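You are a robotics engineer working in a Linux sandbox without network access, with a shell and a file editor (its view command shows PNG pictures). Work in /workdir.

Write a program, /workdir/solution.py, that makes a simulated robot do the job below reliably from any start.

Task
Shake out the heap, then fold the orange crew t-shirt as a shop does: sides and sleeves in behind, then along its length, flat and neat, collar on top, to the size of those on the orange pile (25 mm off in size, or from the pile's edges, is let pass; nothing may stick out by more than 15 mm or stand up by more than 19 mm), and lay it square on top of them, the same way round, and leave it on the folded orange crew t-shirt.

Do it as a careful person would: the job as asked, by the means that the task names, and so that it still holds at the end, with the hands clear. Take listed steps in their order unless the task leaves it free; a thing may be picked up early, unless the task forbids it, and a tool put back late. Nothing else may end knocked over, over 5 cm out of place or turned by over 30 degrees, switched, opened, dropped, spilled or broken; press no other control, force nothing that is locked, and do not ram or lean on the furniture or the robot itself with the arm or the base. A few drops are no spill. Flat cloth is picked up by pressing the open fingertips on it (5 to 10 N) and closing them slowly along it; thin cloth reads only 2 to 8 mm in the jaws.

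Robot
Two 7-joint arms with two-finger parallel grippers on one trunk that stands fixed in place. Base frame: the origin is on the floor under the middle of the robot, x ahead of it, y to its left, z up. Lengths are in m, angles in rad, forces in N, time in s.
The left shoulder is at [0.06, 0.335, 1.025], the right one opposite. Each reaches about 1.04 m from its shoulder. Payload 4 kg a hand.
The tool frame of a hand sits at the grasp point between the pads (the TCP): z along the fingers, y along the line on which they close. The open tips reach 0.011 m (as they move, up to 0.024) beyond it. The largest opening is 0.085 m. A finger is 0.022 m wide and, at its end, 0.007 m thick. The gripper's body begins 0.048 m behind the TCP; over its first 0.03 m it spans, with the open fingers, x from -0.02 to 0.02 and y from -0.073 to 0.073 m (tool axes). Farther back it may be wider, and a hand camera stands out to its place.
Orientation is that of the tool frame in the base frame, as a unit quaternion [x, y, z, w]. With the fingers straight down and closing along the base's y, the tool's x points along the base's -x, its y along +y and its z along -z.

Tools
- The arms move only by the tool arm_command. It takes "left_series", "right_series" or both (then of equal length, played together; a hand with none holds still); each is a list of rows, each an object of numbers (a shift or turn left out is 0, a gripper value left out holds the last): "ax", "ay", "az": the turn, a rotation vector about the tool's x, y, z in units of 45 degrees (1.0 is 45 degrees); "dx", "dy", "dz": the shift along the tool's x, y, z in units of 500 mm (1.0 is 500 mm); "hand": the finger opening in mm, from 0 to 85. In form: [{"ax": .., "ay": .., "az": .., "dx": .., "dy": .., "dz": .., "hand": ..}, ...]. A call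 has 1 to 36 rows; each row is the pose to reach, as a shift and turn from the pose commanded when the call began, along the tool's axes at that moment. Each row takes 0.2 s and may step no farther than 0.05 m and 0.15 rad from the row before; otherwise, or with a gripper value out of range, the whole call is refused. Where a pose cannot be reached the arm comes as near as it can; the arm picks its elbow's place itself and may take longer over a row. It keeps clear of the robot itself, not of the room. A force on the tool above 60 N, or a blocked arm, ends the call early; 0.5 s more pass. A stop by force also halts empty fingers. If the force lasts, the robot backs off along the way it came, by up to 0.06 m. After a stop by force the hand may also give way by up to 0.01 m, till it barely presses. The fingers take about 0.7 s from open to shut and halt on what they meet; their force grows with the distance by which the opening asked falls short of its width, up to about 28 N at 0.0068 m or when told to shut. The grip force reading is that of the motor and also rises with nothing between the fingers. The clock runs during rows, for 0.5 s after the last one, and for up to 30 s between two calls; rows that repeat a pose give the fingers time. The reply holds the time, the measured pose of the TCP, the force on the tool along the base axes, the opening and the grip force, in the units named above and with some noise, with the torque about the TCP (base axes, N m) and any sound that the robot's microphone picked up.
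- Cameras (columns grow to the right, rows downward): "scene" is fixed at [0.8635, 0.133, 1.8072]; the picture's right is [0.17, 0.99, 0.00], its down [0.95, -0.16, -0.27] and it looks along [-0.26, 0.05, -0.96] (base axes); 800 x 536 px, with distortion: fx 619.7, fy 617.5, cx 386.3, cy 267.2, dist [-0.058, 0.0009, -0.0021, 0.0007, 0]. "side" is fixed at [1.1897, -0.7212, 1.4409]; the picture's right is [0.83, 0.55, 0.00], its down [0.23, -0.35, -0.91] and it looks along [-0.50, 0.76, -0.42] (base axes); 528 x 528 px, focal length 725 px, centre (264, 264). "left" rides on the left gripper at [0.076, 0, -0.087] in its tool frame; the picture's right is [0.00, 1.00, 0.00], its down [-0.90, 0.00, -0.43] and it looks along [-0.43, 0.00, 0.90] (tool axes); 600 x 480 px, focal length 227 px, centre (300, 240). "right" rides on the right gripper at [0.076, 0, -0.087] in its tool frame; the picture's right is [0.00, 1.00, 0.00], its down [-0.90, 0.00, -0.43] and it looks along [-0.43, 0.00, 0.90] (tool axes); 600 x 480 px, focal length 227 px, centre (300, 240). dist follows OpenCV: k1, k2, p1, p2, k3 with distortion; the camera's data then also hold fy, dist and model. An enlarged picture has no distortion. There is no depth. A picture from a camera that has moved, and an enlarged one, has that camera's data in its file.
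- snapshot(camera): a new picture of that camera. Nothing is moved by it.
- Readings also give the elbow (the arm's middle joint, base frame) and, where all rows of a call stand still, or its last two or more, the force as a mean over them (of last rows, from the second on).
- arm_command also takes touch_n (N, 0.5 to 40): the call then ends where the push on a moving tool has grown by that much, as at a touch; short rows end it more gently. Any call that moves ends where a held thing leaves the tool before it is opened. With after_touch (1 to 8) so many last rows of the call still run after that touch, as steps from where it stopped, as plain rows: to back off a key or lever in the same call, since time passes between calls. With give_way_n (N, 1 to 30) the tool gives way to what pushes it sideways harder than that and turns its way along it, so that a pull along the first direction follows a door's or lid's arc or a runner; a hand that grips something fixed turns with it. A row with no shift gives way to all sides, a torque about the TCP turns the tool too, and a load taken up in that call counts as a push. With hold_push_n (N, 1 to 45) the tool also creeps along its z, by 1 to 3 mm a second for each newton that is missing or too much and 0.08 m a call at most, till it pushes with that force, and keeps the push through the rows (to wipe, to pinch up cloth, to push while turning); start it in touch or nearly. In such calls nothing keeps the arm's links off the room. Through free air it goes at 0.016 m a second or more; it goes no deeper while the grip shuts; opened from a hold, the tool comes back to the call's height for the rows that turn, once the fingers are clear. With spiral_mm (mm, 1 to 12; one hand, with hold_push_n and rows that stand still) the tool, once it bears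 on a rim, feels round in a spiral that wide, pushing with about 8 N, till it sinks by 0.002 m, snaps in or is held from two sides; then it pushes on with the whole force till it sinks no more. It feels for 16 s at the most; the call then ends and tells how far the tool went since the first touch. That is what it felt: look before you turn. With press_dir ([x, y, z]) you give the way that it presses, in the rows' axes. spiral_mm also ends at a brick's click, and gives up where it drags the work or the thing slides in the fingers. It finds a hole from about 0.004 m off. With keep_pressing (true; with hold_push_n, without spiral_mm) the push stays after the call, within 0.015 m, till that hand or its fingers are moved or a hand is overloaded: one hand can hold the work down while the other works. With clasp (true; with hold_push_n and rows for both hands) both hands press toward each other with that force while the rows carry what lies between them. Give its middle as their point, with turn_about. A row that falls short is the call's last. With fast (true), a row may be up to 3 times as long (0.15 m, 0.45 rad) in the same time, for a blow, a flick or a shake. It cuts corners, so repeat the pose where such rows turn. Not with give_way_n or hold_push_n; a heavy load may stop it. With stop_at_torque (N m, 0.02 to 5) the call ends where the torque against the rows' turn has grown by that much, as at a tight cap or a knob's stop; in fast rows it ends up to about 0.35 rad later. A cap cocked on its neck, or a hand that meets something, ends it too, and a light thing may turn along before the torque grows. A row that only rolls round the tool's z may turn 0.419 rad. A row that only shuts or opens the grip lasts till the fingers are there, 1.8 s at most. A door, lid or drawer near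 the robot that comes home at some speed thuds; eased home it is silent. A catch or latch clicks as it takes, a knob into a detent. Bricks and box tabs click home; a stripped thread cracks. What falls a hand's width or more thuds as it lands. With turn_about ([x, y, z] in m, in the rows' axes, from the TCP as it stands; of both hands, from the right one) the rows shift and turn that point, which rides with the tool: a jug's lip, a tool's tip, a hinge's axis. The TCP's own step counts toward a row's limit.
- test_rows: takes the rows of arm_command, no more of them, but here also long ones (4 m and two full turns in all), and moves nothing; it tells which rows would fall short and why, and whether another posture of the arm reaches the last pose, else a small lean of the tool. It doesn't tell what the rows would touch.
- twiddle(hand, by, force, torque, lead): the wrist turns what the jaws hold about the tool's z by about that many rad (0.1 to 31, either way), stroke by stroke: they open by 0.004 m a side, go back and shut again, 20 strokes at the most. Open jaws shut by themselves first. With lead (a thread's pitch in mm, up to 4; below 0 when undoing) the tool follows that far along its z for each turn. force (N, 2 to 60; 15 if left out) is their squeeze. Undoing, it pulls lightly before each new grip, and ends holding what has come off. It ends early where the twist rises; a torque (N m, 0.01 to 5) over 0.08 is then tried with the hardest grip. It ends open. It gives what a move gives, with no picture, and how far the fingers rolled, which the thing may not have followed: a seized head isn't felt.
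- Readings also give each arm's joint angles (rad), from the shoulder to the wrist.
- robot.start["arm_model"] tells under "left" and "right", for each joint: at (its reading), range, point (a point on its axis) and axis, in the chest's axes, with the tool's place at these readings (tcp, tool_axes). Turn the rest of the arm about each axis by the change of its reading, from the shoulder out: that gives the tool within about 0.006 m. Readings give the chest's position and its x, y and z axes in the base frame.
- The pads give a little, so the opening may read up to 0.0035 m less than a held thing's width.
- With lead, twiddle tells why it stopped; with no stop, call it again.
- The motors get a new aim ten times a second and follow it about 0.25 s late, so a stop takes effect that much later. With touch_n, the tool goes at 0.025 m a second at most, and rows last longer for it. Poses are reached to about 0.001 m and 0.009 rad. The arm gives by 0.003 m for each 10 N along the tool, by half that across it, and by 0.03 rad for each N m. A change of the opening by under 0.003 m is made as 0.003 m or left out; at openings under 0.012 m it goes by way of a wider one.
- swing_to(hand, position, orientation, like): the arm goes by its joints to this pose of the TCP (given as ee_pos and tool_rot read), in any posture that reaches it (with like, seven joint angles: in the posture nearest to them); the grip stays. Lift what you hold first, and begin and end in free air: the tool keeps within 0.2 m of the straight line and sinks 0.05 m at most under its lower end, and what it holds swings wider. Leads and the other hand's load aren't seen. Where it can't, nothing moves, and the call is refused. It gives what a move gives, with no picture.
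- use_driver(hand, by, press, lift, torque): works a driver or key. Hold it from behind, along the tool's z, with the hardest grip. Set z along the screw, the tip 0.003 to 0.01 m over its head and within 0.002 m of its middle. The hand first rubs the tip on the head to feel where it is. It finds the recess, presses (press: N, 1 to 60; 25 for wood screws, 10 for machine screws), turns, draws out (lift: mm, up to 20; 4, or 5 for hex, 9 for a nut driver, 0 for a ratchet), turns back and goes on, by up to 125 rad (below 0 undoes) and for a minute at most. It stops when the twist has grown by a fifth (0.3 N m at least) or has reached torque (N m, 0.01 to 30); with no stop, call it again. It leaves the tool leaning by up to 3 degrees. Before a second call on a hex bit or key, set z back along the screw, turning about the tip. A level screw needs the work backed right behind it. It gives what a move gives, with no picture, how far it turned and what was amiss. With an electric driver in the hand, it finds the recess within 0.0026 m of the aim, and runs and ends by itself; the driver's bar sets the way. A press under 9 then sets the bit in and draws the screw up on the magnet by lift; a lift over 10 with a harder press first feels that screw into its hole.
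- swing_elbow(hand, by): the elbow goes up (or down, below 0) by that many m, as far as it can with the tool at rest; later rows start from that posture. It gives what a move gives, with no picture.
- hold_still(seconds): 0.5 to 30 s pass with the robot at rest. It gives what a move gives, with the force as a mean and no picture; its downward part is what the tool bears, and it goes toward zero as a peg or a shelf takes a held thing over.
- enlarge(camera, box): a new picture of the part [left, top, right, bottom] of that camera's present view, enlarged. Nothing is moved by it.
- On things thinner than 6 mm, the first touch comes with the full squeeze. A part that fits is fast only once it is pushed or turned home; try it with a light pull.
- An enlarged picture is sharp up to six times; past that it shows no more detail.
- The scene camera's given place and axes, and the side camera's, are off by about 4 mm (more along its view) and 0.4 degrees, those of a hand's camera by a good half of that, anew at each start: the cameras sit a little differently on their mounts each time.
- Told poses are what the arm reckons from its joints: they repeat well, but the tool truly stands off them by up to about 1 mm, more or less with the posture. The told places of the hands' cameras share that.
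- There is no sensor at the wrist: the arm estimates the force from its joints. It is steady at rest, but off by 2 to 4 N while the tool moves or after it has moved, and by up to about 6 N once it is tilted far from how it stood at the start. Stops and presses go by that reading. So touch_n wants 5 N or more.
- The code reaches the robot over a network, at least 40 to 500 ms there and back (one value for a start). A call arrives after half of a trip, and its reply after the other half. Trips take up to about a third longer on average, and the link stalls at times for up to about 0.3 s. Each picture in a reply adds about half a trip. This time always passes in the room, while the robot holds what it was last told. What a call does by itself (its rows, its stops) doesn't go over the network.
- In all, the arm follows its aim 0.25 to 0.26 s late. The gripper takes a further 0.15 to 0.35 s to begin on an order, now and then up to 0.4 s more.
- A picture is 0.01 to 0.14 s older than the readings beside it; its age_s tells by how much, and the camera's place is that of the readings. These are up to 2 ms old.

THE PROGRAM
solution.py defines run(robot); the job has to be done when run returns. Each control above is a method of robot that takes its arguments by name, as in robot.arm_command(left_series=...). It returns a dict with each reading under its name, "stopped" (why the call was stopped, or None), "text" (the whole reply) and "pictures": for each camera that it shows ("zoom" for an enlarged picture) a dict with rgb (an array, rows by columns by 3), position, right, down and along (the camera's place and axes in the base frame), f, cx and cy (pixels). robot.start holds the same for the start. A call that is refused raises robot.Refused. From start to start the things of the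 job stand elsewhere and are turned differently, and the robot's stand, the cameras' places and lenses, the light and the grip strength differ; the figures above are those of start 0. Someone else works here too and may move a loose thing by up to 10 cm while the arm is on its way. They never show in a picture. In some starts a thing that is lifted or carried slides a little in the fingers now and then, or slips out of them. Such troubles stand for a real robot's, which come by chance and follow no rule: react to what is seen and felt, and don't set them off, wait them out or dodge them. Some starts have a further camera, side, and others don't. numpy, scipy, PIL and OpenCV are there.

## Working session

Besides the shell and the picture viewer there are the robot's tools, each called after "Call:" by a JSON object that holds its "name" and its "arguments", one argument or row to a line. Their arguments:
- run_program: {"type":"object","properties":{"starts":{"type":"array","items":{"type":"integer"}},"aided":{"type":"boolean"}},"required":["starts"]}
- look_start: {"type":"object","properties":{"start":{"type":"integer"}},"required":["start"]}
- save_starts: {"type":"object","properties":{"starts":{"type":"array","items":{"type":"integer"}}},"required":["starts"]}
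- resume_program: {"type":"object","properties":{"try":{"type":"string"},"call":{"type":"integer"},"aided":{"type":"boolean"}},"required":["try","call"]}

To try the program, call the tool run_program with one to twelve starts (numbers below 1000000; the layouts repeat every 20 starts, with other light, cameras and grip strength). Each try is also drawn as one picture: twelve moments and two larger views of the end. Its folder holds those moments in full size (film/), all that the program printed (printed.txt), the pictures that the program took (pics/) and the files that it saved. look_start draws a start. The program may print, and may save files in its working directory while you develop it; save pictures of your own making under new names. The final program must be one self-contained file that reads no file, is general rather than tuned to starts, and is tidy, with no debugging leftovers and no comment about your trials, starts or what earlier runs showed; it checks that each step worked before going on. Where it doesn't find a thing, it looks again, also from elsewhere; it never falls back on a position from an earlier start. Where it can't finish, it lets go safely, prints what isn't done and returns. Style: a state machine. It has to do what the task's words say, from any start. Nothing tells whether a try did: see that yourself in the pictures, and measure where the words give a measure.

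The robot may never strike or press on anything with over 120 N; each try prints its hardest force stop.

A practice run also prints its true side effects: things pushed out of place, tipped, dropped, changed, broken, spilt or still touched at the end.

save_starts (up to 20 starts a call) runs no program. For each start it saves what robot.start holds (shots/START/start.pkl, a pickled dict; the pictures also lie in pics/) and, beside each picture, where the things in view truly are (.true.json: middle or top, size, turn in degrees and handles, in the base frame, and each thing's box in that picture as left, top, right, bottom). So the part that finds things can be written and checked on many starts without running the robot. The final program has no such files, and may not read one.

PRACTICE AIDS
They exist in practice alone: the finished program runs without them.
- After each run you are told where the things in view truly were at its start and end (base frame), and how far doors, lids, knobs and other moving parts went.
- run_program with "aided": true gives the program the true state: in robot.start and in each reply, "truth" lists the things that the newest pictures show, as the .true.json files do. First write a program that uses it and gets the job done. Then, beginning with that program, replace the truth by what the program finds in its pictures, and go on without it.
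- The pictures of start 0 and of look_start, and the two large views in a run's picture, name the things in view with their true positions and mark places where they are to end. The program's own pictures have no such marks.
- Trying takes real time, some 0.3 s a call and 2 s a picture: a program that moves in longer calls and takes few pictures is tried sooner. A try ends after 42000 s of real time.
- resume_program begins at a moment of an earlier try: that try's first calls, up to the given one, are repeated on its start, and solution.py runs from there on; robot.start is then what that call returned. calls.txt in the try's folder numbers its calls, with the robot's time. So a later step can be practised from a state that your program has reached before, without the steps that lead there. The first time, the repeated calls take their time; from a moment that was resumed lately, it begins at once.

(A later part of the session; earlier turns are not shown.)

```bash
cd /workdir && cat src/5_job*
```

```text
# ---------------------------------------------------------------------------- job

# Where and how a hand pinches; goal is for the step that follows.
Spot = namedtuple("Spot", "place turn opening goal slide", defaults=(0.045, None, None))


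def straddle(edge, outward, bite):
    """The place and the opening that set one finger beside an edge and the other that far in."""
    return edge + (0.01 - bite) / 2 * outward, bite + 0.01


class Job:
    """The state machine. Each state is a method that returns the next one.

    begin > survey > pick > trail > span > hang_by_sleeves > survey > spread > survey
    > fold_sides > fold_length > carry > inspect. A step that fails leads to recover,
    a shirt that lies badly on the pile to take_off, and too many failures to give_up.
    """

    def __init__(self, robot):
        self.robot = robot
        self.arms = Arms(robot)
        self.scene = None
        self.undone = "the shirt is not shaken out, folded or laid on the pile"
        self.shaken = False
        self.picker, self.wanted = "right", None
        self.trailer = self.sleeve_hand = None
        self.trails = self.spreads = self.troubles = 0
        self.length = self.width = self.hem = self.half_body = None

    def run(self):
        state = self.begin
        while state:
            try:
                state = state()
            except (Trouble, self.robot.Refused) as trouble:
                print("%s: %s" % (state.__name__, trouble))
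                self.troubles += 1
                state = self.recover if self.troubles < MOST_TROUBLES else self.give_up

    # ------------------------------------------------------------ looking and pinching

    def table(self, point, height=0.0):
        return raised(point, self.scene.level + height)

    def look(self, hands=HANDS, letting_go=None, opening=0.045):
        """Looks at the table with these hands, after some have let go along the given ways."""
        ways = {hand: list((letting_go or {}).get(hand, [])) for hand in hands}
        steps = max(map(len, ways.values()))
        for hand, way in ways.items():
            way += [Via()] * (steps - len(way))
            way += [Via(LOOKOUT[hand], aim(0, 0.35), OPEN, 0.13)]
        if letting_go:
            self.arms.release(ways, opening)
        elif any(distance(self.arms.tip(hand), LOOKOUT[hand]) > 0.02 for hand in hands):
            self.arms.move(ways)
        for hand in hands:
            if self.arms.contorted(hand):
                self.arms.swing(hand, LOOKOUT[hand])
        for shift in (None,) + OTHER_VIEWS:
            if shift:
                self.arms.move({hand: [Via(LOOKOUT[hand] + shift)] for hand in hands}, 0.1)
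            self.scene.update({hand: self.arms.picture(hand) for hand in hands})
            if self.scene.shirt:
                return
        raise Missing("the shirt is not in view")

    def over_pile(self, aside=0.0):
        """An enlarged picture from above the pile."""
        turn = aim(0, 0.13)
        camera = raised(self.scene.pile_centre() + (-0.025, aside), self.scene.pile_level + 0.5)
        self.arms.move({"left": [Via(camera - turn.apply([0.076, 0, -0.087 - TCP_TO_TIP]), turn, OPEN), Via()]}, 0.13)
        return self.robot.enlarge(camera="left", box=[125, 5, 475, 285])["pictures"]["zoom"]

    def view_pile_top(self):
        return self.scene.on_pile([self.over_pile(aside) for aside in (0.05, -0.05)])

    def lifted(self, hand, height=0.08):
        return Via(self.arms.tip(hand) + height * UP, pace=0.045)

    def grasp(self, plan):
        """Pinches at the spots that the plan gives for the last look. Looks and tries again if need be."""
        lookers = [hand for hand in HANDS if hand not in self.arms.holding]
        deeper, wary = 0.0, True
        for _ in range(4):
            spots = plan(deeper)
            low = {hand: self.table(spot.place, fingertip_drop(spot.turn, spot.opening)) for hand, spot in spots.items()}
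            self.arms.move({hand: [Via(low[hand] - 0.07 * spot.turn.apply(UP) + 0.04 * UP, spot.turn, spot.opening)]
                            for hand, spot in spots.items()}, 0.11)
            shifts = {hand: displacement(self.scene.shirt, self.scene.view(self.arms.picture(hand)), spot.place, 0.05)
                      for hand, spot in spots.items()}
            if wary and any(shift is None for shift in shifts.values()):
                wary = False
                self.look(lookers)
                continue
            for hand, shift in shifts.items():
                if shift is not None:
                    low[hand][:2] += shift
            self.arms.move({hand: [Via(low[hand] + 0.025 * UP), Via(low[hand] + 0.001 * UP, pace=0.012)] for hand in spots})
            openings = {hand: spot.opening for hand, spot in spots.items()}
            slides = {hand: spot.slide for hand, spot in spots.items() if spot.slide is not None}
            try:
                self.scene.felt(self.arms.pinch(openings, 2 if self.scene.touches else 6, slides))
                return spots
            except Slipped:
                if not self.arms.holding >= set(HANDS) - set(lookers):
                    raise
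            deeper += 0.007
            self.look(lookers, {hand: [self.lifted(hand)] for hand in spots})
        raise Trouble("the cloth would not be pinched")

    def corner_spot(self, hand, corner, inset, yaw=None):
        points = self.scene.shirt.points
        nearby = points[np.linalg.norm(points - corner, axis=1) < 0.04]
        place = corner + inset * unit(nearby.mean(axis=0) - corner)
        if reach(hand, self.table(place)) > PINCH_REACH + 0.02 or not self.scene.clear_of_edges(place, 0.005):
            raise Trouble("a corner lies out of the %s hand's reach" % hand)
        return Spot(place, level_aim(hand, self.table(place), yaw))

    # ------------------------------------------------------------ carrying cloth

    def aside(self, hand):
        return Via(self.table((0.5, self.scene.lane() + SIDE[hand] * 0.52), 0.45), aim(0, 0.35), OPEN)

    def hold_up(self, spread, height, middle, tilt):
        """Raises the cloth between both hands, side by side."""
        self.arms.move({hand: [self.lifted(hand, 0.06),
                               Via(self.table((0.62, middle + SIDE[hand] * spread / 2), height), aim(0, tilt))]
                        for hand in HANDS}, 0.11)

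    def draw(self, stations, spread, middle):
        """Takes both hands side by side through stations of x, height, tilt and pace."""
        self.arms.move({hand: [Via(self.table((x, middle + SIDE[hand] * spread / 2), height), aim(0, tilt), None, pace)
                               for x, height, tilt, pace in stations] for hand in HANDS})

    def lay_toward_robot(self, drop, far, near, spread, middle):
        """Lets the lowest part of the hanging cloth land far out, and lays the rest toward the robot."""
        self.draw([(far + 0.02, drop + 0.05, 1.3, 0.08), (far, drop - 0.03, 1.3, 0.05), (near, 0.025, 0.2, 0.06)],
                  spread, middle)

    def middle_for(self, spread):
        """The y about which hands this far apart keep clear of the pile."""
        return min(self.scene.lane(), self.scene.pile_corners(0.0)[:, 1].min() - 0.04 - spread / 2)

    def put_down(self):
        """Lowers whatever the hands hold onto the table."""
        def way(hand):
            if hand not in self.arms.holding:
                return [self.lifted(hand), self.aside(hand)]
            y = self.scene.lane() + SIDE[hand] * 0.12
            return [self.lifted(hand), Via(self.table((0.8, y), 0.7), aim(0, 0.8)), Via(self.table((0.58, y), 0.08), aim(0, 0.3))]

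        if self.arms.holding:
            self.arms.move({hand: way(hand) for hand in HANDS}, 0.06)

    # ------------------------------------------------------------ states: from the heap to a flat shirt

    def begin(self):
        """Finds the table, the pile and the shirt. After a failure it looks from elsewhere."""
        shift = OTHER_VIEWS[self.troubles % len(OTHER_VIEWS)] if self.troubles else 0.0
        for hand in reversed(HANDS):
            self.arms.swing(hand, LOOKOUT[hand] + shift)
        pictures = [self.arms.picture("left")]
        self.arms.move({"left": [Via(self.arms.tip("left") + (0, 0.3, 0))]}, 0.1)
        pictures.append(self.arms.picture("left"))
        self.scene = Scene(pictures)
        self.length, self.width = self.scene.pile.length + 0.012, self.scene.pile.width + 0.007
        self.look()
        return self.survey

    def survey(self):
        """Decides from the last look how to go on."""
        shirt = self.scene.shirt
        hem = find_hem(shirt) if self.shaken else None
        if hem is None or self.spreads >= 3:
            return self.pick
        if lies_flat(shirt, hem):
            if shirt.shows_print():
                self.picker, self.wanted = "right", self.sleeve_tip(hem, "left")
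                return self.pick
            place = (self.scene.near_edge + HEM_FROM_EDGE, self.scene.lane())
            if abs(hem.heading) < 0.12 and np.all(np.abs(hem.origin - place) < (0.035, 0.05)):
                return self.fold_sides
        return self.spread

    def pick(self):
        """Pinches a point of the heap that sticks out."""
        if self.arms.time() > LAST_RESTART:
            return self.give_up
        picker, wanted = self.picker, self.wanted
        self.picker, self.wanted = "right", None
        self.trails = self.spreads = 0

        def plan(deeper):
            views = list(self.scene.views.values())
            tips = protruding_tips(self.scene.find_shirt(views) or self.scene.shirt, views)
            if wanted is not None:
                tips = tips[np.argsort(np.linalg.norm(tips - wanted, axis=1))]
            for hand in (picker, OTHER[picker]):
                usable = self.scene.clear_of_edges(tips) & [reach(hand, self.table(tip)) < PINCH_REACH for tip in tips]
                if usable.any():
                    return {hand: self.corner_spot(hand, tips[usable][0], 0.014 + deeper)}
            raise Missing("no edge of the shirt lies free on the table")

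        try:
            (self.sleeve_hand,) = self.grasp(plan)
        except Missing:
            return self.take_off
        return self.trail

    def trail(self):
        """Shakes the shirt out by one hand, trails its lowest point on the table and pinches that."""
        self.trails += 1
        (hand,) = self.arms.holding
        free, side, lane = OTHER[hand], SIDE[hand], self.scene.lane()
        self.arms.move({hand: [self.lifted(hand, 0.06), Via(self.table((0.66, lane + 0.12), 0.88), aim(-0.4 * side, 0.9))],
                        free: [Via(), self.aside(free)]}, 0.12)
        self.arms.shake(2)
        self.trailer, self.shaken = hand, True
        self.undone = "the shirt is not folded or laid on the pile"
        self.arms.move({hand: [Via(self.table((0.65, lane), 0.8)),
                               Via(self.table((0.63, lane + side * 0.28), 0.56), aim(0, 0.5)),
                               Via(self.table((0.62, lane + side * 0.38), 0.52)),
                               Via(self.table((0.6, lane + side * 0.48), 0.42), aim(0, 0.3))],
                        free: [Via(), Via(), Via(LOOKOUT[free])]}, 0.06)
        self.look([free])
        self.grasp(lambda deeper: {free: self.corner_spot(free, self.scene.shirt.farthest((0, -side)), 0.012 + deeper)})
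        return self.span

    def span(self):
        """Stretches the shirt along its diagonal and lays it down, so that the free sleeve points away."""
        self.hold_up(min(self.arms.spread(), 0.7), 0.66, self.scene.lane() - 0.05, 0.6)
        length = self.arms.pull_taut(DIAGONAL)
        if length < 0.9 * DIAGONAL and self.trails < 3:
            hand, self.sleeve_hand = self.trailer, OTHER[self.sleeve_hand]
            self.arms.release({hand: [Via(self.arms.tip(hand) + (-0.08, SIDE[hand] * 0.08, 0.03))]}, 0.06)
            return self.trail
        self.arms.shake(1)
        spread = length - 0.03
        self.lay_toward_robot(0.5, 0.88, self.scene.near_edge + 0.03, spread, self.middle_for(spread))
        return self.hang_by_sleeves

    def hang_by_sleeves(self):
        """Exchanges the hem corner for the free sleeve, and lays the body down from the sleeves."""
        keeper, free = self.sleeve_hand, OTHER[self.sleeve_hand]
        kept, left_off = self.arms.tip(keeper)[:2], self.arms.tip(free)[:2]
        self.look([free], {free: [self.lifted(free)]})
        sleeve = self.scene.shirt.farthest((1, 0))
        if distance(sleeve, kept) < distance(sleeve, left_off) and self.trails < 3:
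            self.look(HANDS, {keeper: [self.lifted(keeper)]})
            self.picker, self.wanted = keeper, sleeve
            return self.pick
        self.grasp(lambda deeper: {free: self.corner_spot(free, self.scene.shirt.farthest((1, 0)), 0.016 + deeper)})
        self.hold_up(min(self.arms.spread(), 0.62), 0.74, self.middle_for(SLEEVE_SPAN), 0.6)
        spread = self.arms.pull_taut(SLEEVE_SPAN) - 0.016
        self.arms.shake(2)
        self.lay_toward_robot(SLEEVE_FROM_HEM, 0.95, 0.47, spread, self.middle_for(spread))
        self.look(HANDS, {hand: [self.lifted(hand)] for hand in HANDS})
        return self.survey

    def spread(self):
        """Takes the shirt by its hem and draws it flat over the table's near edge."""
        self.spreads += 1

        def plan(deeper):
            shirt = self.scene.shirt
            hem = find_hem(shirt)
            if hem is None:
                raise Trouble("the hem is not in view")
            at_hem = hem.of(shirt.outline)[0] > -0.15
            corners = sorted((shirt.farthest(hem.along + side * hem.across, at_hem) for side in (1, -1)),
                             key=lambda corner: -corner[1])
            return {hand: self.corner_spot(hand, corner, 0.019 + deeper, 0.0) for hand, corner in zip(HANDS, corners)}

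        self.grasp(plan)
        self.sleeve_hand = None
        edge, lane = self.scene.near_edge, self.scene.lane()
        self.hold_up(min(self.arms.spread(), BODY_WIDTH - 0.06), 0.76, lane, 0.7)
        spread = self.arms.pull_taut(BODY_WIDTH - 0.015) - 0.014
        self.arms.shake(2)
        end = edge + HEM_FROM_EDGE - 0.02
        self.draw([(edge - 0.04, 0.72, 0.3, 0.08), (edge - 0.03, 0.35, 0.1, 0.1), (edge + 0.1, 0.12, 0.1, 0.07),
                   (end - 0.12, 0.06, 0.6, 0.06), (end, 0.022, 0.9, 0.04)], spread, lane)
        self.look(HANDS, {hand: [Via(self.arms.tip(hand) + (-0.02, 0, 0.08))] for hand in HANDS})
        return self.survey

    # ------------------------------------------------------------ states: folding

    def sleeve_tip(self, hem, side):
        shirt = self.scene.shirt
        along, _ = hem.of(shirt.outline)
        among = (along < -ARMPIT_FROM_HEM - 0.03) & self.scene.clear_of_edges(shirt.outline)
        return shirt.farthest(SIDE[side] * hem.across - 0.45 * hem.along, among)

    def side_edge(self, side, stations):
        """How far from the shirt's middle line its edge lies on that side."""
        return SIDE[side] * self.scene.shirt.sides(self.hem, stations)[int(side == "left")]

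    def follow_hem(self, side):
        """Finds the shirt's own frame anew, from the hem and one unfolded side."""
        shirt, sign = self.scene.shirt, SIDE[side]
        along, across = self.hem.of(shirt.points)
        self.hem = Frame(self.hem.at(np.percentile(along, 99), np.median(across)), self.hem.heading)
        stations = np.linspace(-ARMPIT_FROM_HEM + 0.07, -0.06, 12)
        slope, offset = np.polyfit(stations, sign * (self.side_edge(side, stations) - self.half_body), 1)
        self.hem = shirt.far_end(Frame(self.hem.at(0, offset), self.hem.heading + np.arctan(slope)))

    def fold_sides(self):
        """Folds both sides in over the back, with their sleeves."""
        shirt = self.scene.shirt
        self.hem = find_hem(shirt)
        self.half_body = np.median(np.abs(shirt.sides(self.hem, np.linspace(-0.3, -0.06, 12))))
        stations = np.linspace(-SLEEVE_FROM_HEM, -0.06, 12)
        for side in HANDS:
            self.fold_side(side, side == HANDS[-1])
            if np.abs(self.side_edge(side, stations) - self.width / 2).max() > 0.045:
                raise Trouble("the %s side does not lie folded in" % side)
        if abs(np.mean(sum(self.side_edge(side, stations) for side in HANDS)) - self.width) > OFF_SIZE + 0.005:
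            raise Trouble("the shirt is not as wide as the pile")
        return self.fold_length

    def fold_side(self, side, second):
        """Folds one side in: its own hand takes the hem corner, the other hand the sleeve."""
        sign, far, near = SIDE[side], side, OTHER[side]

        def spot(part, station, edge, outward, bite):
            crease = (self.width - NARROWER[part]) / 2
            if second:
                first = self.side_edge(OTHER[side], station + np.array([-0.03, 0, 0.03])).mean()
                crease += np.clip(crease - first, -0.012, 0.012)
            place, opening = straddle(edge, outward, bite)
            travel = sign * (self.hem.of(edge - bite * outward)[1] + self.hem.of(place)[1])
            travel -= 2 * (crease + SIDE_ALLOWANCE[part])
            return Spot(place, None, opening, -travel * sign * self.hem.across)

        def plan(deeper):
            self.follow_hem(side)
            hem = self.hem
            for inset in np.arange(0.025, 0.1, 0.004):
                edge = hem.at(-inset, sign * self.side_edge(side, [-inset])[0])
                corner = spot("hem", -0.08, edge, sign * hem.across, 0.023 + deeper)
                if (reach(far, self.table(corner.place)) < PINCH_REACH - 0.005
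                        and reach(far, self.table(corner.place + corner.goal, 0.025)) < FULL_REACH - 0.012):
                    break
            tip = self.sleeve_tip(hem, side)
            turn = level_aim(near, self.table(tip), tilt=0.75)
            closing = turn.apply([0, 1, 0])[:2]
            outward = closing * np.sign(sign * closing @ hem.across)
            sleeve = spot("sleeve", -SLEEVE_FROM_HEM + 0.02, tip, outward, 0.028 + deeper)
            return {far: corner._replace(turn=level_aim(far, self.table(corner.place), hem.heading)),
                    near: sleeve._replace(turn=turn)}

        ways, leaves = {}, {}
        for hand, (_, turn, _, travel, _) in self.grasp(plan).items():
            start = self.arms.tip(hand)[:2]
            end, arc = start + travel, min(0.36 * np.linalg.norm(travel) + 0.015, 0.075)
            last = leaned(hand, self.table(end, 0.02), turn) if hand == far else aim(0.6 * bearing(hand, end), 0.42)
            ways[hand] = [Via(self.table(start + 0.3 * travel, arc)),
                          Via(self.table(start + 0.7 * travel, arc), between(turn, last, 0.5)),
                          Via(self.table(end, fingertip_drop(last, 0.03) + (0.013 if hand == far else 0.019)), last)]
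            leaves[hand] = [Via(), Via(self.table(end, 0.09) - (0.02, 0, 0))]
        self.arms.move(ways, 0.04)
        self.look(HANDS, leaves, 0.03)

    def fold_length(self):
        """Folds the hem end over toward the robot, and leaves the collar end as long as the pile."""
        def plan(deeper):
            shirt = self.scene.shirt
            hem = shirt.far_end(fit_block(shirt).frame)
            for inset in np.arange(0.02, 0.1, 0.004):
                right, left = shirt.sides(hem, [-max(inset, 0.035)])[:, 0]
                bites = {hand: straddle(hem.at(-inset, edge), SIDE[hand] * hem.across, 0.028 + deeper)
                         for hand, edge in zip(HANDS, (left, right))}
                if all(reach(hand, self.table(place)) < PINCH_REACH - 0.003 for hand, (place, _) in bites.items()):
                    break
            travel = 2 * (BODY_LENGTH - self.length - inset) - LENGTH_ALLOWANCE
            return {hand: Spot(place, level_aim(hand, self.table(place), hem.heading), opening, -travel * hem.along,
                               -SIDE[hand] * (opening - 0.007) / 2 * hem.across)
                    for hand, (place, opening) in bites.items()}

        ways, leaves = {}, {}
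        for hand, spot in self.grasp(plan).items():
            start = self.arms.tip(hand)[:2]
            end = start + spot.goal
            ways[hand] = [Via(self.table(start + 0.5 * spot.goal, 0.35 * np.linalg.norm(spot.goal))),
                          Via(self.table(end, 0.042), aim(0, 0.6))]
            leaves[hand] = [Via(), Via(self.table(end, 0.11) - (0.03, 0, 0))]
        self.arms.move(ways, 0.04)
        self.look(HANDS, leaves, 0.036)
        _, length, width = fit_block(self.scene.shirt)
        if not -0.06 < length - self.length < 0.02 or abs(width - self.width) > 0.035:
            raise Trouble("the folded shirt is not of the pile's size")
        return self.carry

    # ------------------------------------------------------------ states: onto the pile

    def carry(self):
        """Lifts the shirt by its fold and takes it to the pile."""
        scene = self.scene
        if not any(scene.find_pile(self.over_pile(aside)) for aside in (0.0, 0.1, -0.1)):
            raise Trouble("the pile is not in view")

        def plan(deeper):
            frame, length, _ = fit_block(scene.shirt)
            right, left = scene.shirt.sides(frame, length - np.array([0.03, 0.045, 0.06])).mean(axis=1)
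            spots = {}
            for hand in HANDS:
                offset = SIDE[hand] * max((left - right) / 2 - CARRY_INSET, 0.1)
                across = (left + right) / 2 + offset
                place = frame.at(scene.shirt.ends(frame, [across])[1, 0] - 0.014 - deeper, across)
                spots[hand] = Spot(place, level_aim(hand, self.table(place), frame.heading - np.pi / 2), 0.05, offset)
            return spots

        spots = self.grasp(plan)
        clear = scene.pile_height + self.length + 0.04
        self.arms.move({hand: [Via(self.table(spot.place - (0.03, 0), 0.14)),
                               Via(self.table(spot.place - (0.13, 0), clear), aim(-np.pi / 2, 0))]
                        for hand, spot in spots.items()}, 0.04)
        self.lay_on_pile({hand: spot.goal for hand, spot in spots.items()})
        return self.inspect

    def lay_on_pile(self, offsets):
        """Lands the collar on the pile's far end, and lays the shirt from there toward the robot."""
        frame, top, length = self.scene.pile.frame, self.scene.pile_level, self.length

        def station(along, height, tilt, pace):
            while along > 0 and any(reach(hand, raised(frame.at(along, across), top + height)) > FULL_REACH - 0.003
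                                    for hand, across in offsets.items()):
                along -= 0.002
            turn = Rotation.from_rotvec(raised(-tilt * frame.across, 0)) * aim(frame.heading - np.pi / 2, 0)
            return {hand: Via(raised(frame.at(along, across), top + height), turn, None, pace)
                    for hand, across in offsets.items()}

        def through(*stations):
            self.arms.move({hand: [station(*figures)[hand] for figures in stations] for hand in HANDS})

        through((0.14, length + 0.04, 0.7, 0.045))
        through((length + 0.01, length + 0.015, 1.35, 0.05), (length, length - 0.035, 1.35, 0.05), (0.187, 0.15, 0.8, 0.04))
        through((0.018, 0.018, 0, 0.03))
        self.arms.release({hand: [Via(self.arms.tip(hand) + (-0.01, 0, 0.09))] for hand in HANDS})
        self.arms.move({"right": [Via(LOOKOUT["right"], aim(0, 0.35), OPEN)],
                        "left": [Via(self.arms.tip("left") + 0.25 * UP, aim(0, 0.13), OPEN)]}, 0.12)

    def faults(self):
        """What is amiss with the shirt on the pile."""
        shape, _, heights = self.view_pile_top()
        pile = self.scene.pile
        frame = Frame(self.scene.pile_centre(), pile.frame.heading)
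        size = np.array([self.length, self.width])
        low, high = np.min(frame.of(shape.outline), axis=1), np.max(frame.of(shape.outline), axis=1)
        lengthwise, crosswise = np.linspace(-0.42, 0.3, 30) * self.length, np.linspace(-0.38, 0.38, 20) * self.width
        fold, collar = (bulge(crosswise, end) for end in shape.ends(frame, crosswise))
        sides = max(bulge(lengthwise, side) for side in shape.sides(frame, lengthwise))
        checks = {
            "does not lie on the pile": np.median(heights) < self.scene.pile_level + 0.006,
            "does not lie front up": not shape.shows_print(),
            "is not of the pile's size": np.abs(high - low - size).max() > OFF_SIZE,
            "is off the pile's edges": np.abs([high - size / 2, low + size / 2]).max() > OFF_SIZE,
            "has a part that sticks out": max(sides, fold) > STICK_OUT,
            "has a part that stands up": heights.max() - np.median(heights) > STAND_UP,
        }
        return [fault for fault, found in checks.items() if found]

    def inspect(self):
        """Measures the shirt on the pile, and starts anew if it will not pass."""
        faults = self.faults()
        if not faults:
            print("Done: the shirt lies folded on the pile.")
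            return None
        self.undone = "the shirt " + " and ".join(faults)
        print("inspect: " + self.undone)
        return self.take_off

    # ------------------------------------------------------------ states: after a mishap

    def take_off(self):
        """Lifts the shirt off the pile by its highest part."""
        if self.arms.time() > LAST_RESTART:
            return self.give_up
        _, places, heights = self.view_pile_top()
        place, height = places[heights.argmax()], heights.max()
        if height < self.scene.pile_level + 0.018:
            raise Trouble("the shirt is not on the pile")
        tip = raised(place, height + 0.005)
        turn = level_aim("left", tip)
        self.arms.move({"left": [Via(tip + 0.08 * UP, turn, 0.06, 0.11), Via(tip, pace=0.02)]})
        self.arms.pinch({"left": 0.06}, 8)
        self.undone = "the shirt is not folded or laid on the pile"
        self.arms.move({"left": [Via(raised(place, height + 0.6), aim(0, 0.7))]}, 0.06)
        self.trails = self.spreads = 0
        self.sleeve_hand = "right"
        return self.trail

    def recover(self):
        """Goes on with what one hand still holds, or else lets go and looks anew."""
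        if self.scene is None:
            return self.begin
        if len(self.arms.holding) == 1 and self.trails < 4:
            free = OTHER[min(self.arms.holding)]
            self.sleeve_hand = self.sleeve_hand or free
            self.arms.release({free: [self.lifted(free)]}, 0.06)
            return self.trail
        self.put_down()
        try:
            self.look(HANDS, {hand: [self.lifted(hand)] for hand in HANDS})
        except Missing:
            return self.take_off
        return self.survey

    def give_up(self):
        """Lets go over the table, takes the hands clear and tells what is left undone."""
        for step in (self.put_down, lambda: self.arms.release({hand: [self.lifted(hand)] for hand in HANDS})):
            try:
                step()
            except (Trouble, self.robot.Refused) as trouble:
                print("give_up: %s" % trouble)
        print("Not done: %s." % self.undone)
        return None


def run(robot):
    Job(robot).run()
```

```bash
cd /workdir && cat src/3_sight* src/4_scene*
```

```text
# ---------------------------------------------------------------------------- sight

TABLE_RED_TO_BLUE = 0.69
CELL = 0.002
GRID_ORIGIN = np.array([0.2, -0.75])
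GRID = GRID_ORIGIN + CELL * np.dstack(np.mgrid[:550, :800])


def cell_of(point):
    return np.round((np.asarray(point)[..., :2] - GRID_ORIGIN) / CELL).astype(int)


def disc(radius):
    size = 2 * round(radius / CELL) + 1
    return cv2.getStructuringElement(cv2.MORPH_ELLIPSE, (size, size))


def opened(mask, radius):
    return cv2.morphologyEx(mask.astype(np.uint8), cv2.MORPH_OPEN, disc(radius)) > 0


def grown(mask, radius):
    return cv2.distanceTransform((~mask).astype(np.uint8), cv2.DIST_L2, 5) * CELL <= radius


def hull_mask(points):
    mask = np.zeros(GRID.shape[:2], np.uint8)
    cv2.fillConvexPoly(mask, cv2.convexHull(cell_of(points)[:, ::-1].astype(np.int32)), 1)
    return mask > 0


def blobs(mask, least_area):
    """The connected parts of a mask with their holes filled, the largest first."""
    count, labels, stats, _ = cv2.connectedComponentsWithStats(mask.astype(np.uint8), connectivity=4)
    areas = stats[:, cv2.CC_STAT_AREA] * CELL**2
    order = sorted((k for k in range(1, count) if areas[k] >= least_area), key=lambda k: -areas[k])
    return [ndimage.binary_fill_holes(labels == k) for k in order]


def fit_line(stations, values):
    """The slope and the offset of a line through the values, unmoved by a few stray ones."""
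    first, second = np.triu_indices(len(stations), len(stations) // 3)
    slope = np.median((values[second] - values[first]) / (stations[second] - stations[first]))
    return slope, np.median(values - slope * stations)


def project(picture, points):
    rays = points - np.asarray(picture["position"])
    depth = np.maximum(rays @ picture["along"], 1e-3)
    return (picture["f"] * (rays @ picture["right"]) / depth + picture["cx"],
            picture["f"] * (rays @ picture["down"]) / depth + picture["cy"])


def sample(picture, places, level):
    """The colours that a picture shows at these places of a level plane; black if unseen."""
    columns, rows = project(picture, np.dstack([places, np.full(places.shape[:2], level)]))
    return cv2.remap(np.asarray(picture["rgb"]), columns.astype(np.float32), rows.astype(np.float32), cv2.INTER_LINEAR)


def stereo_level(first, second, region, levels):
    """The height at which two pictures of a flat region agree best."""
    places = GRID[region][::3][:30000, None]

    def agreement(level):
        a, b = (sample(picture, places, level)[:, 0].sum(axis=1, dtype=float) for picture in (first, second))
        seen = (a > 0) & (b > 0)
        if seen.sum() < 100:
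            return -1.0
        return np.corrcoef(np.diff(a[seen]), np.diff(b[seen]))[0, 1]

    coarse = max(np.arange(*levels, 0.005), key=agreement)
    return float(max(coarse + np.arange(-0.004, 0.0045, 0.001), key=agreement))


def relief(first, second, places, levels):
    """The height of a surface over a grid of places, from two pictures of it."""
    def blurred(image, width):
        return cv2.GaussianBlur(image, (0, 0), width)

    def agreement(level):
        greys = (sample(picture, places, level).sum(axis=2, dtype=np.float32) for picture in (first, second))
        a, b = (blurred(grey, 0.8) - blurred(grey, 4) for grey in greys)
        return blurred(blurred(a * b, 3) / np.sqrt(blurred(a * a, 3) * blurred(b * b, 3) + 1e-3), 5)

    scores = np.array([agreement(level) for level in levels])
    heights = levels[scores.argmax(axis=0)]
    return ndimage.median_filter(np.where(scores.max(axis=0) > 0.3, heights, np.median(heights)), 11)


def balanced(colours):
    """Red, green and blue, with overexposed red restored and the camera's cast taken out by the table's blue."""
    red, green, blue = cv2.split(cv2.GaussianBlur(colours.astype(np.float32), (0, 0), 0.8))
    red = np.where(red > 0.95 * np.percentile(red, 99.9), np.maximum(red, 2 * green - blue), red)
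    lit = (red > 50) & (blue > 50)
    cast = np.percentile(red[lit] / blue[lit], 20) / TABLE_RED_TO_BLUE if lit.any() else 1.0
    gain = np.sqrt(np.clip(cast, 0.75, 1.3))
    return red / gain, green, blue * gain


class View:
    """A picture as seen from above on a level plane, sorted into cloth and bare table."""

    def __init__(self, picture, level):
        self.camera, self.level = np.asarray(picture["position"]), level
        red, green, blue = balanced(sample(picture, GRID, level))
        warmth = (red - blue) / (red + blue + 1)
        hue = (green - blue) / np.maximum(red - blue, 1)
        orange = (red > 70) & (hue > 0.2) & (hue < 0.95)
        sure = orange & (warmth > 0.2)
        limit = np.clip(0.45 * np.median(warmth[sure]), 0.14, 0.2) if sure.any() else 0.2
        self.cloth = opened(orange & (warmth > limit), 0.004)
        self.bare = (warmth < -0.05) & (blue > 70)
        self.white = (warmth < limit) & (blue > 0.7 * np.median(red[sure] if sure.any() else red))

    def shadow(self, points):
        """The cells behind a convex body, as the camera sees it."""
        rays = points - self.camera
        return hull_mask(self.camera + rays * ((self.level - self.camera[2]) / rays[:, 2:]))


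class Frame:
    """Plane coordinates: along a heading, and across it to the left."""

    def __init__(self, origin, heading):
        self.origin, self.heading = np.asarray(origin, float), heading
        self.along = np.array([np.cos(heading), np.sin(heading)])
        self.across = np.array([-self.along[1], self.along[0]])

    def at(self, along, across):
        return self.origin + np.multiply.outer(along, self.along) + np.multiply.outer(across, self.across)

    def of(self, points):
        offset = np.asarray(points)[..., :2] - self.origin
        return offset @ self.along, offset @ self.across


class Shape:
    """The silhouette of a piece of cloth."""

    def __init__(self, mask, view):
        self.mask = mask
        self.points = GRID[::2, ::2][mask[::2, ::2]]
        self.centre = self.points.mean(axis=0)
        self.area = mask.sum() * CELL**2
        contours, _ = cv2.findContours(mask.astype(np.uint8), cv2.RETR_EXTERNAL, cv2.CHAIN_APPROX_NONE)
        self.outline = GRID_ORIGIN + CELL * np.vstack(contours)[:, 0, ::-1]
        self.print = GRID[mask & view.white & ~view.cloth]

    def shows_print(self):
        return len(self.print) * CELL**2 > 0.0015

    def farthest(self, direction, among=None):
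        points = self.outline if among is None else self.outline[among]
        if not len(points):
            raise Trouble("no cloth where a corner should be")
        extent = points @ unit(direction)
        return points[extent > extent.max() - CELL].mean(axis=0)

    def sides(self, frame, stations):
        """How far right and left the outline lies at each station along the frame."""
        return self._crossings(*frame.of(self.outline), stations)

    def ends(self, frame, stations):
        """How far back and ahead the outline lies at each station across the frame."""
        return self._crossings(*frame.of(self.outline)[::-1], stations)

    @staticmethod
    def _crossings(keys, values, stations):
        groups = [values[np.abs(keys - station) < 1.5 * CELL] for station in stations]
        if not all(map(len, groups)):
            raise Trouble("the cloth is not of the expected shape")
        return np.array([(group.min(), group.max()) for group in groups]).T

    def centred(self, frame, stations):
        """The frame moved onto the middle line between the two sides."""
        slope, offset = fit_line(stations, self.sides(frame, stations).mean(axis=0))
        return Frame(frame.at(0, offset), frame.heading + np.arctan(slope))

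    def far_end(self, frame, half_width=0.1):
        """The frame moved ahead to where the cloth ends."""
        _, ends = self.ends(frame, np.linspace(-half_width, half_width, 15))
        return Frame(frame.at(np.median(ends), 0), frame.heading)


# A four-sided piece of cloth. Its frame lies at the middle of its near end and points away from the robot.
Block = namedtuple("Block", "frame length width")


def fit_block(shape):
    corners = cv2.boxPoints(cv2.minAreaRect(shape.outline.astype(np.float32)))
    edges = corners[1] - corners[0], corners[2] - corners[1]
    edge = max(edges, key=lambda e: abs(unit(e)[0]))
    frame = Frame(corners.mean(axis=0), np.arctan(edge[1] / edge[0]))
    stations = np.linspace(-0.38, 0.38, 21) * np.linalg.norm(edge)
    frame = shape.centred(frame, stations)
    right, left = shape.sides(frame, stations)
    width = np.median(left - right)
    near, far = shape.ends(frame, np.linspace(-0.4, 0.4, 41) * width)
    start, end = np.percentile(near, 10), np.percentile(far, 90)
    return Block(Frame(frame.at(start, 0), frame.heading), end - start, width)


def find_hem(shape):
    """A frame at the middle of the hem, pointing out of the shirt, or None if no flat lower body shows."""
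    depth = 0.27

    def match(heading):
        frame = Frame((0, 0), heading)
        along, across = frame.of(shape.points)
        hem = np.percentile(along, 99) + 0.005
        end = across[along > hem - depth]
        middle = end.mean()
        inside = np.sum(np.abs(end - middle) < BODY_WIDTH / 2)
        overlap = inside / (depth * BODY_WIDTH / (2 * CELL) ** 2 + len(end) - inside)
        return overlap + 0.05 * np.cos(heading), Frame(frame.at(hem, middle), heading)

    score, frame = max(map(match, np.radians(np.arange(-180, 180, 3))), key=lambda found: found[0])
    if score < 0.89:
        return None
    stations = np.linspace(-depth, -0.06, 12)
    frame = shape.centred(frame, stations)
    if np.percentile(np.abs(np.abs(shape.sides(frame, stations)) - BODY_WIDTH / 2), 80) > 0.025:
        return None
    return shape.far_end(frame, 0.17)


def lies_flat(shape, hem):
    """Whether the shirt lies at its full length and width, with straight sides."""
    along, across = hem.of(shape.outline)
    if not BODY_LENGTH - 0.03 < -along.min() < BODY_LENGTH + 0.04:
        return False
    edges = np.abs(shape.sides(hem, np.linspace(-ARMPIT_FROM_HEM + 0.05, -0.04, 16)))
    shoulders = np.abs(shape.sides(hem, [-SLEEVE_FROM_HEM]))
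    collar = across[along < along.min() + 0.05]
    return (np.abs(edges - BODY_WIDTH / 2).max() < 0.025 and edges.mean() > BODY_WIDTH / 2 - 0.012
            and shoulders.min() > 0.4 * BODY_WIDTH and abs(collar.min() + collar.max()) < 0.12)


def bulge(stations, edge):
    """How far an edge strays at most from its own straight line."""
    return np.abs(edge - np.polyval(fit_line(stations, edge), stations)).max()


def protruding_tips(shape, views):
    """A heap's outline, first the points that stick out farthest and lie low, so that all views agree."""
    disputed = np.any([view.cloth for view in views], axis=0) & ~np.all([view.cloth for view in views], axis=0)
    doubt = cv2.blur(disputed.astype(np.float32), (21, 21))[tuple(cell_of(shape.outline).T)]
    score = np.linalg.norm(shape.outline - shape.centre, axis=1) - 0.1 * doubt
    return shape.outline[np.argsort(-score)]


def displacement(shape, view, point, radius):
    """How far the cloth about a point lies from where the shape has it, or None if it looks different."""
    search = round(0.02 / CELL)
    weights = disc(radius)
    half = len(weights) // 2
    row, column = cell_of(point)

    def around(image, size):
        return np.pad(image, size)[row:row + 2 * size + 1, column:column + 2 * size + 1].astype(np.float32)

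    seen = (around(view.cloth, half) - around(view.bare, half)) * weights
    expected = 2 * around(shape.mask, half + search) - 1
    agreement = cv2.matchTemplate(expected, seen, cv2.TM_CCORR) / (np.abs(seen).sum() + 1)
    shifts = CELL * (search - np.dstack(np.indices(agreement.shape)))
    best = np.unravel_index(np.argmax(agreement - 3 * np.linalg.norm(shifts, axis=2)), agreement.shape)
    return shifts[best] if agreement[best] > 0.7 else None


class Scene:
    """The table, the pile and the shirt, as last seen."""

    def __init__(self, pictures):
        """Finds the table and the pile in two pictures that one camera took from different places."""
        views = [View(picture, 0.75) for picture in pictures]
        free = self._table_top(views[0].bare & views[1].bare) & ~grown(views[0].cloth | views[1].cloth, 0.04)
        self.level = stereo_level(*pictures, free, (0.68, 0.82))
        bare = np.any([opened(View(picture, self.level).bare, 0.006) for picture in pictures], axis=0)
        self.table = hull_mask(GRID[self._table_top(bare)])
        self.near_edge = np.median([GRID[column, 0, 0].min() for column in self.table.T if column.any()])
        self.pile = self.shirt = None
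        self.views, self.touches = {}, []
        self.pile_height = 0.04
        if not any(map(self.find_pile, pictures)):
            raise Trouble("the pile is not in view")
        levels = self.level + 0.01, self.level + 0.15
        self.pile_height = stereo_level(*pictures, hull_mask(self.pile_corners(-0.06)), levels) - self.level
        self.find_pile(pictures[1])

    @staticmethod
    def _table_top(bare):
        tops = blobs(bare, 0.1)
        if not tops:
            raise Trouble("the table is not in view")
        return tops[0]

    @property
    def pile_level(self):
        return self.level + self.pile_height

    def felt(self, level):
        """Takes the table's height from the fingers, once they have pressed on it."""
        self.touches.append(level)
        self.level = float(np.percentile(self.touches, 30))

    def update(self, pictures):
        self.views = {hand: self.view(picture) for hand, picture in pictures.items()}
        if "left" in pictures:
            self.find_pile(pictures["left"])
        self.shirt = self.find_shirt([self.views.get("right") or self.views["left"]])

    def view(self, picture):
        return View(picture, self.level + 0.005)

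    def find_pile(self, picture):
        """Takes the pile from this picture if it shows there on its own; tells whether it does."""
        view = View(picture, self.pile_level - 0.006)
        found = []
        for mask in blobs(view.cloth & grown(self.table, 0.05), 0.06):
            shape = Shape(mask, view)
            short, long = sorted(cv2.minAreaRect(shape.outline.astype(np.float32))[1])
            known = self.pile is None or distance(shape.centre, self.pile_centre()) < 0.17
            if known and 0.24 < short < 0.36 and 0.33 < long < 0.44 and shape.area > 0.85 * short * long:
                found.append(fit_block(shape))
        if found:
            self.pile = found[0]
        return bool(found)

    def pile_centre(self):
        return self.pile.frame.at(self.pile.length / 2, 0)

    def pile_corners(self, margin):
        frame, length, width = self.pile
        return np.array([frame.at(along, side * (width / 2 + margin))
                         for along in (-margin, length + margin) for side in (-1, 1)])

    def on_pile(self, pictures):
        """The outline of what lies on the pile, and places on its top with their heights."""
        views = [View(picture, self.pile_level + 0.016) for picture in pictures]
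        pieces = blobs(views[0].cloth & views[1].cloth & grown(self.table, 0.05), 0.06)
        if not pieces:
            raise Trouble("the pile is not in view")
        shape = min((Shape(mask, views[0]) for mask in pieces), key=lambda s: distance(s.centre, self.pile_centre()))
        frame, length, width = self.pile
        places = frame.at(*np.mgrid[0.025:length - 0.04:0.0012, 0.03 - width / 2:width / 2 - 0.03:0.0012])
        heights = relief(*pictures, places, self.pile_level + np.arange(-0.015, 0.1, 0.0015))
        return shape, places.reshape(-1, 2), heights.ravel()

    def find_shirt(self, views):
        """The largest piece of cloth on the table, beside the pile, that all these views show."""
        box = np.array([raised(corner, level) for corner in self.pile_corners(0.02)
                        for level in (self.level, self.pile_level)])
        cloth = grown(self.table, 0.08)
        for view in views:
            cloth = cloth & view.cloth & ~view.shadow(box)
        pieces = [piece for piece in blobs(cloth, 0.004) if (piece & self.table).sum() > piece.sum() / 3]
        return Shape(pieces[0], views[0]) if pieces else None

    def clear_of_edges(self, points, margin=0.02):
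        """Whether fingers can be set down at these places: on the table and off the pile."""
        blocked = grown(~self.table, margin) | hull_mask(self.pile_corners(0.05))
        return ~blocked[tuple(cell_of(points).T)]

    def lane(self):
        """The y along which the shirt is laid: as near the pile as its sleeves allow."""
        near_right, _, far_right, _ = self.pile_corners(0.0)
        return float(np.clip(min(near_right[1] - 0.35, far_right[1] - 0.3), -0.14, -0.06))
```

```bash
cd /workdir && cat dev/ov_log.py dev/ov10.py dev/build.sh
```

```text
# ======================= dev overlay: logging =======================
import time, traceback
class Wall(Exception): pass
class Proxy:
    WALL=12600
    def __init__(s,robot):
        s.r=robot; s.start=robot.start; s.Refused=robot.Refused; s.f=open('log.txt','a'); s.w0=time.time(); s.calls=0; s.last=robot.start; s.T={}; s.take(robot.start); s.armed=True
    def log(s,*a):
        print(*[np.round(x,3).tolist() if isinstance(x,(np.ndarray,float)) else x for x in a],file=s.f,flush=True)
    def take(s,r):
        for t in r.get('truth') or []: s.T[t['name']]=t
    def shirt(s): return s.T.get('orange crew t-shirt')
    def keys(s):
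        t=s.shirt(); return np.array(t['own_corners']+[t['neck']]) if t else None
    def where(s):
        return '/'.join([f.name for f in traceback.extract_stack() if f.name not in ('<module>','run','where','call','say','play','move','<lambda>','<dictcomp>') and not f.name.startswith(('_','dev_')) and f.filename==s.file][-4:])
    file=(lambda:0).__code__.co_filename
    def __getattr__(s,name):
        fn=getattr(s.r,name)
        def call(**kw):
            if s.armed and time.time()-s.w0>s.WALL: s.armed=False; raise Wall()
            s.calls+=1
            try: r=fn(**kw)
            except s.Refused as e: s.log('#%d'%s.calls,name,s.where(),'REFUSED',str(e)[:300]); raise
            s.take(r)
            if name in('snapshot','enlarge'): s.log('  ',name,kw['camera'],'call',s.calls,s.where())
            else: s.last=r; s.say(name,kw)
            return r
        return call
    def say(s,name,kw):
        l=s.last; n=len(kw.get('left_series') or kw.get('right_series') or [])
        tip=lambda h:np.array(l[h+'_ee_pos'])+TCP_TO_TIP*Rotation.from_quat(l[h+'_tool_rot']).apply(UP)
        s.log('#%d'%s.calls,s.where()+'[%d]'%n,'t',l['time'],'wall %d'%(time.time()-s.w0),*[x for h in HANDS for x in (h[0].upper(),tip(h),round(l[h+'_finger_gap']*1000,1),l[h+'_grasp_force'],l[h+'_ft_force'])])
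        for line in l['text'].split('\n'):
            if 'joints allow' not in line and (': ' not in line[:48] or 'reach' in line or 'stop' in line or 'sound' in line): s.log('     !',line[:230])
        s.log('     J',np.round(l['left_joint angles'],1),np.round(l['right_joint angles'],1))
        if s.shirt(): s.log('     K',s.keys(),s.shirt()['lies_open'],s.shirt()['top_z'])
    def dev_snap(s,*cams):
        for c in cams:
            if c in s.start['pictures']: s.snapshot(camera=c)

# ======================= dev overlay: batch 10 =======================
LAY={0:(0.72,0.431),1:(0.661,0.387),2:(0.708,0.397),3:(0.663,0.452),4:(0.713,0.45),5:(0.717,0.396),6:(0.65,0.444),7:(0.708,0.422),8:(0.673,0.426),9:(0.708,0.452),10:(0.639,0.456),11:(0.658,0.425),12:(0.711,0.407),13:(0.696,0.407),14:(0.715,0.419),15:(0.671,0.441),16:(0.707,0.412),17:(0.648,0.423),18:(0.637,0.4),19:(0.642,0.444)}
VAR={1:(.013,.023,''),3:(.013,.023,''),5:(.013,.023,'again'),0:(.013,.023,''),15:(.013,.023,''),6:(.027,.019,''),11:(.027,.019,''),7:(.027,.019,'again'),
     12:(.013,.023,'slip'),18:(.027,.019,'far'),19:(.013,.023,'left'),2:(.013,.023,'centre')}
INJECT=''
Proxy.WALL=13500
class DevJob(Job):
    def note(s,tag):
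        sc=s.scene; R=s.robot
        R.log('==',tag,'level',sc.level,'edge',float(sc.near_edge),'lane',sc.lane(),'pile',sc.pile_centre(),round(np.degrees(sc.pile.frame.heading),1),float(sc.pile.length),float(sc.pile.width),'top',float(sc.pile_level),'want',float(s.length),float(s.width))
    def begin(s):
        r=super().begin(); s.note('measured'); sh=s.scene.shirt
        if INJECT=='far':
            v=list(s.scene.views.values()); t=protruding_tips(s.scene.find_shirt(v),v)[0]; s.wanted=2*sh.centre-t
        if INJECT=='left': s.picker='left'
        return r
    def corner_spot(s,hand,corner,inset,yaw=None):
        global INJECT
        if INJECT=='centre': INJECT=''; inset=0.055
        return super().corner_spot(hand,corner,inset,yaw)
    def hold_up(s,*a):
        global INJECT
        super().hold_up(*a)
        if INJECT=='slip' and s.state=='spread':
            INJECT=''; s.arms.holding.discard('left'); s.arms.move({'left':[Via(grip=0.04),Via(),Via(s.arms.tip('left')+(-0.03,0.03,0.03)),Via(grip=0.0),Via()]}); s.arms.holding.add('left')
    def grasp(s,plan):
        def logged(deeper):
            spots=plan(deeper); K=s.robot.keys()
            for h,sp in spots.items():
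                s.robot.log('   spot',h,sp.place,'deeper',deeper,'open',float(sp.opening),'goal',sp.goal if isinstance(sp.goal,(np.ndarray,float)) else '',*([] if K is None else ['key dist',np.linalg.norm(K[:,:2]-sp.place,axis=1)]))
            return spots
        r=super().grasp(logged); s.robot.log('   level',s.scene.level)
        if s.state=='fold_length': s.robot.dev_snap(*r)
        return r
    def survey(s):
        sh=s.scene.shirt; hem=find_hem(sh) if s.shaken else None
        s.robot.log('   survey area',float(sh.area),'print',sh.shows_print(),'hem',hem and (hem.origin.round(3).tolist(),round(float(hem.heading),3),bool(lies_flat(sh,hem)),round(float(-hem.of(sh.outline)[0].min()),3)))
        return super().survey()
    def fold_side(s,side,second):
        super().fold_side(side,second)
        if second: s.robot.enlarge(camera='right',box=[150,20,450,290])
        s.robot.log('   after side',side,*[(s.side_edge(h,np.linspace(-0.6,-0.03,8))*1000).round().astype(int).tolist() for h in HANDS])
    def fold_length(s):
        try: return super().fold_length()
        finally:
            b=fit_block(s.scene.shirt); s.robot.log('   packet',b.frame.origin,round(np.degrees(b.frame.heading),1),float(b.length),float(b.width)); s.robot.enlarge(camera='right',box=[190,100,410,290])
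    def lay_on_pile(s,offsets):
        s.note('landing'); super().lay_on_pile(offsets)
    def view_pile_top(s):
        r=shape,_,h=super().view_pile_top(); fr=Frame(s.scene.pile_centre(),s.scene.pile.frame.heading); a=np.array(fr.of(shape.outline))
        s.robot.log('   TOP size',np.ptp(a,axis=1),'lo',a.min(1),'hi',a.max(1),'h',np.percentile(h,[50,75,100])-s.scene.pile_level); return r
    def inspect(s):
        global INJECT
        r=super().inspect(); s.robot.dev_snap('side'); s.robot.log('   FINAL',r and s.undone,s.robot.shirt())
        if INJECT=='again': INJECT=''; return s.take_off
        return r if not s.robot.T else None
    def run(s):
        state=s.begin
        while state:
            s.state=state.__name__; s.robot.log('== STATE',s.state)
            try: state=state()
            except (Trouble,s.robot.Refused) as e:
                s.robot.log('== TROUBLE',s.state,e); print(s.state,e); s.robot.dev_snap('scene','side'); s.troubles+=1
                state=s.recover if s.troubles<MOST_TROUBLES else s.give_up
class DevArms(Arms):
    def move(s,ways,*a,**k):
        super().move(ways,*a,**k)
        if s.holding and s.job.state in('carry','take_off') and s.tip('left')[2]>0.9: s.robot.dev_snap('side')
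def run(robot):
    global INJECT
    R=Proxy(robot)
    if 'orange pile' in R.T:
        p=R.T['orange pile']['top'][:2]; key=min(VAR,key=lambda k:distance(LAY[k],p))
        NARROWER['hem'],NARROWER['sleeve'],INJECT=VAR[key]; R.log('VAR',key,VAR[key])
    else: R.armed=False
    job=DevJob(R); job.arms=DevArms(R); job.arms.job=job
    try: job.run()
    except Exception as e:
        R.armed=False; R.log(traceback.format_exc()); print('error',repr(e)); R.dev_snap('scene','side','left','right')
#!/bin/bash
# build.sh [overlay]  -> solution.py
cd /workdir; cat src/[1-5]_*.py > /tmp/core.py
if [ -n "$1" ]; then cat /tmp/core.py "$@" > solution.py; else cp /tmp/core.py solution.py; fi
```

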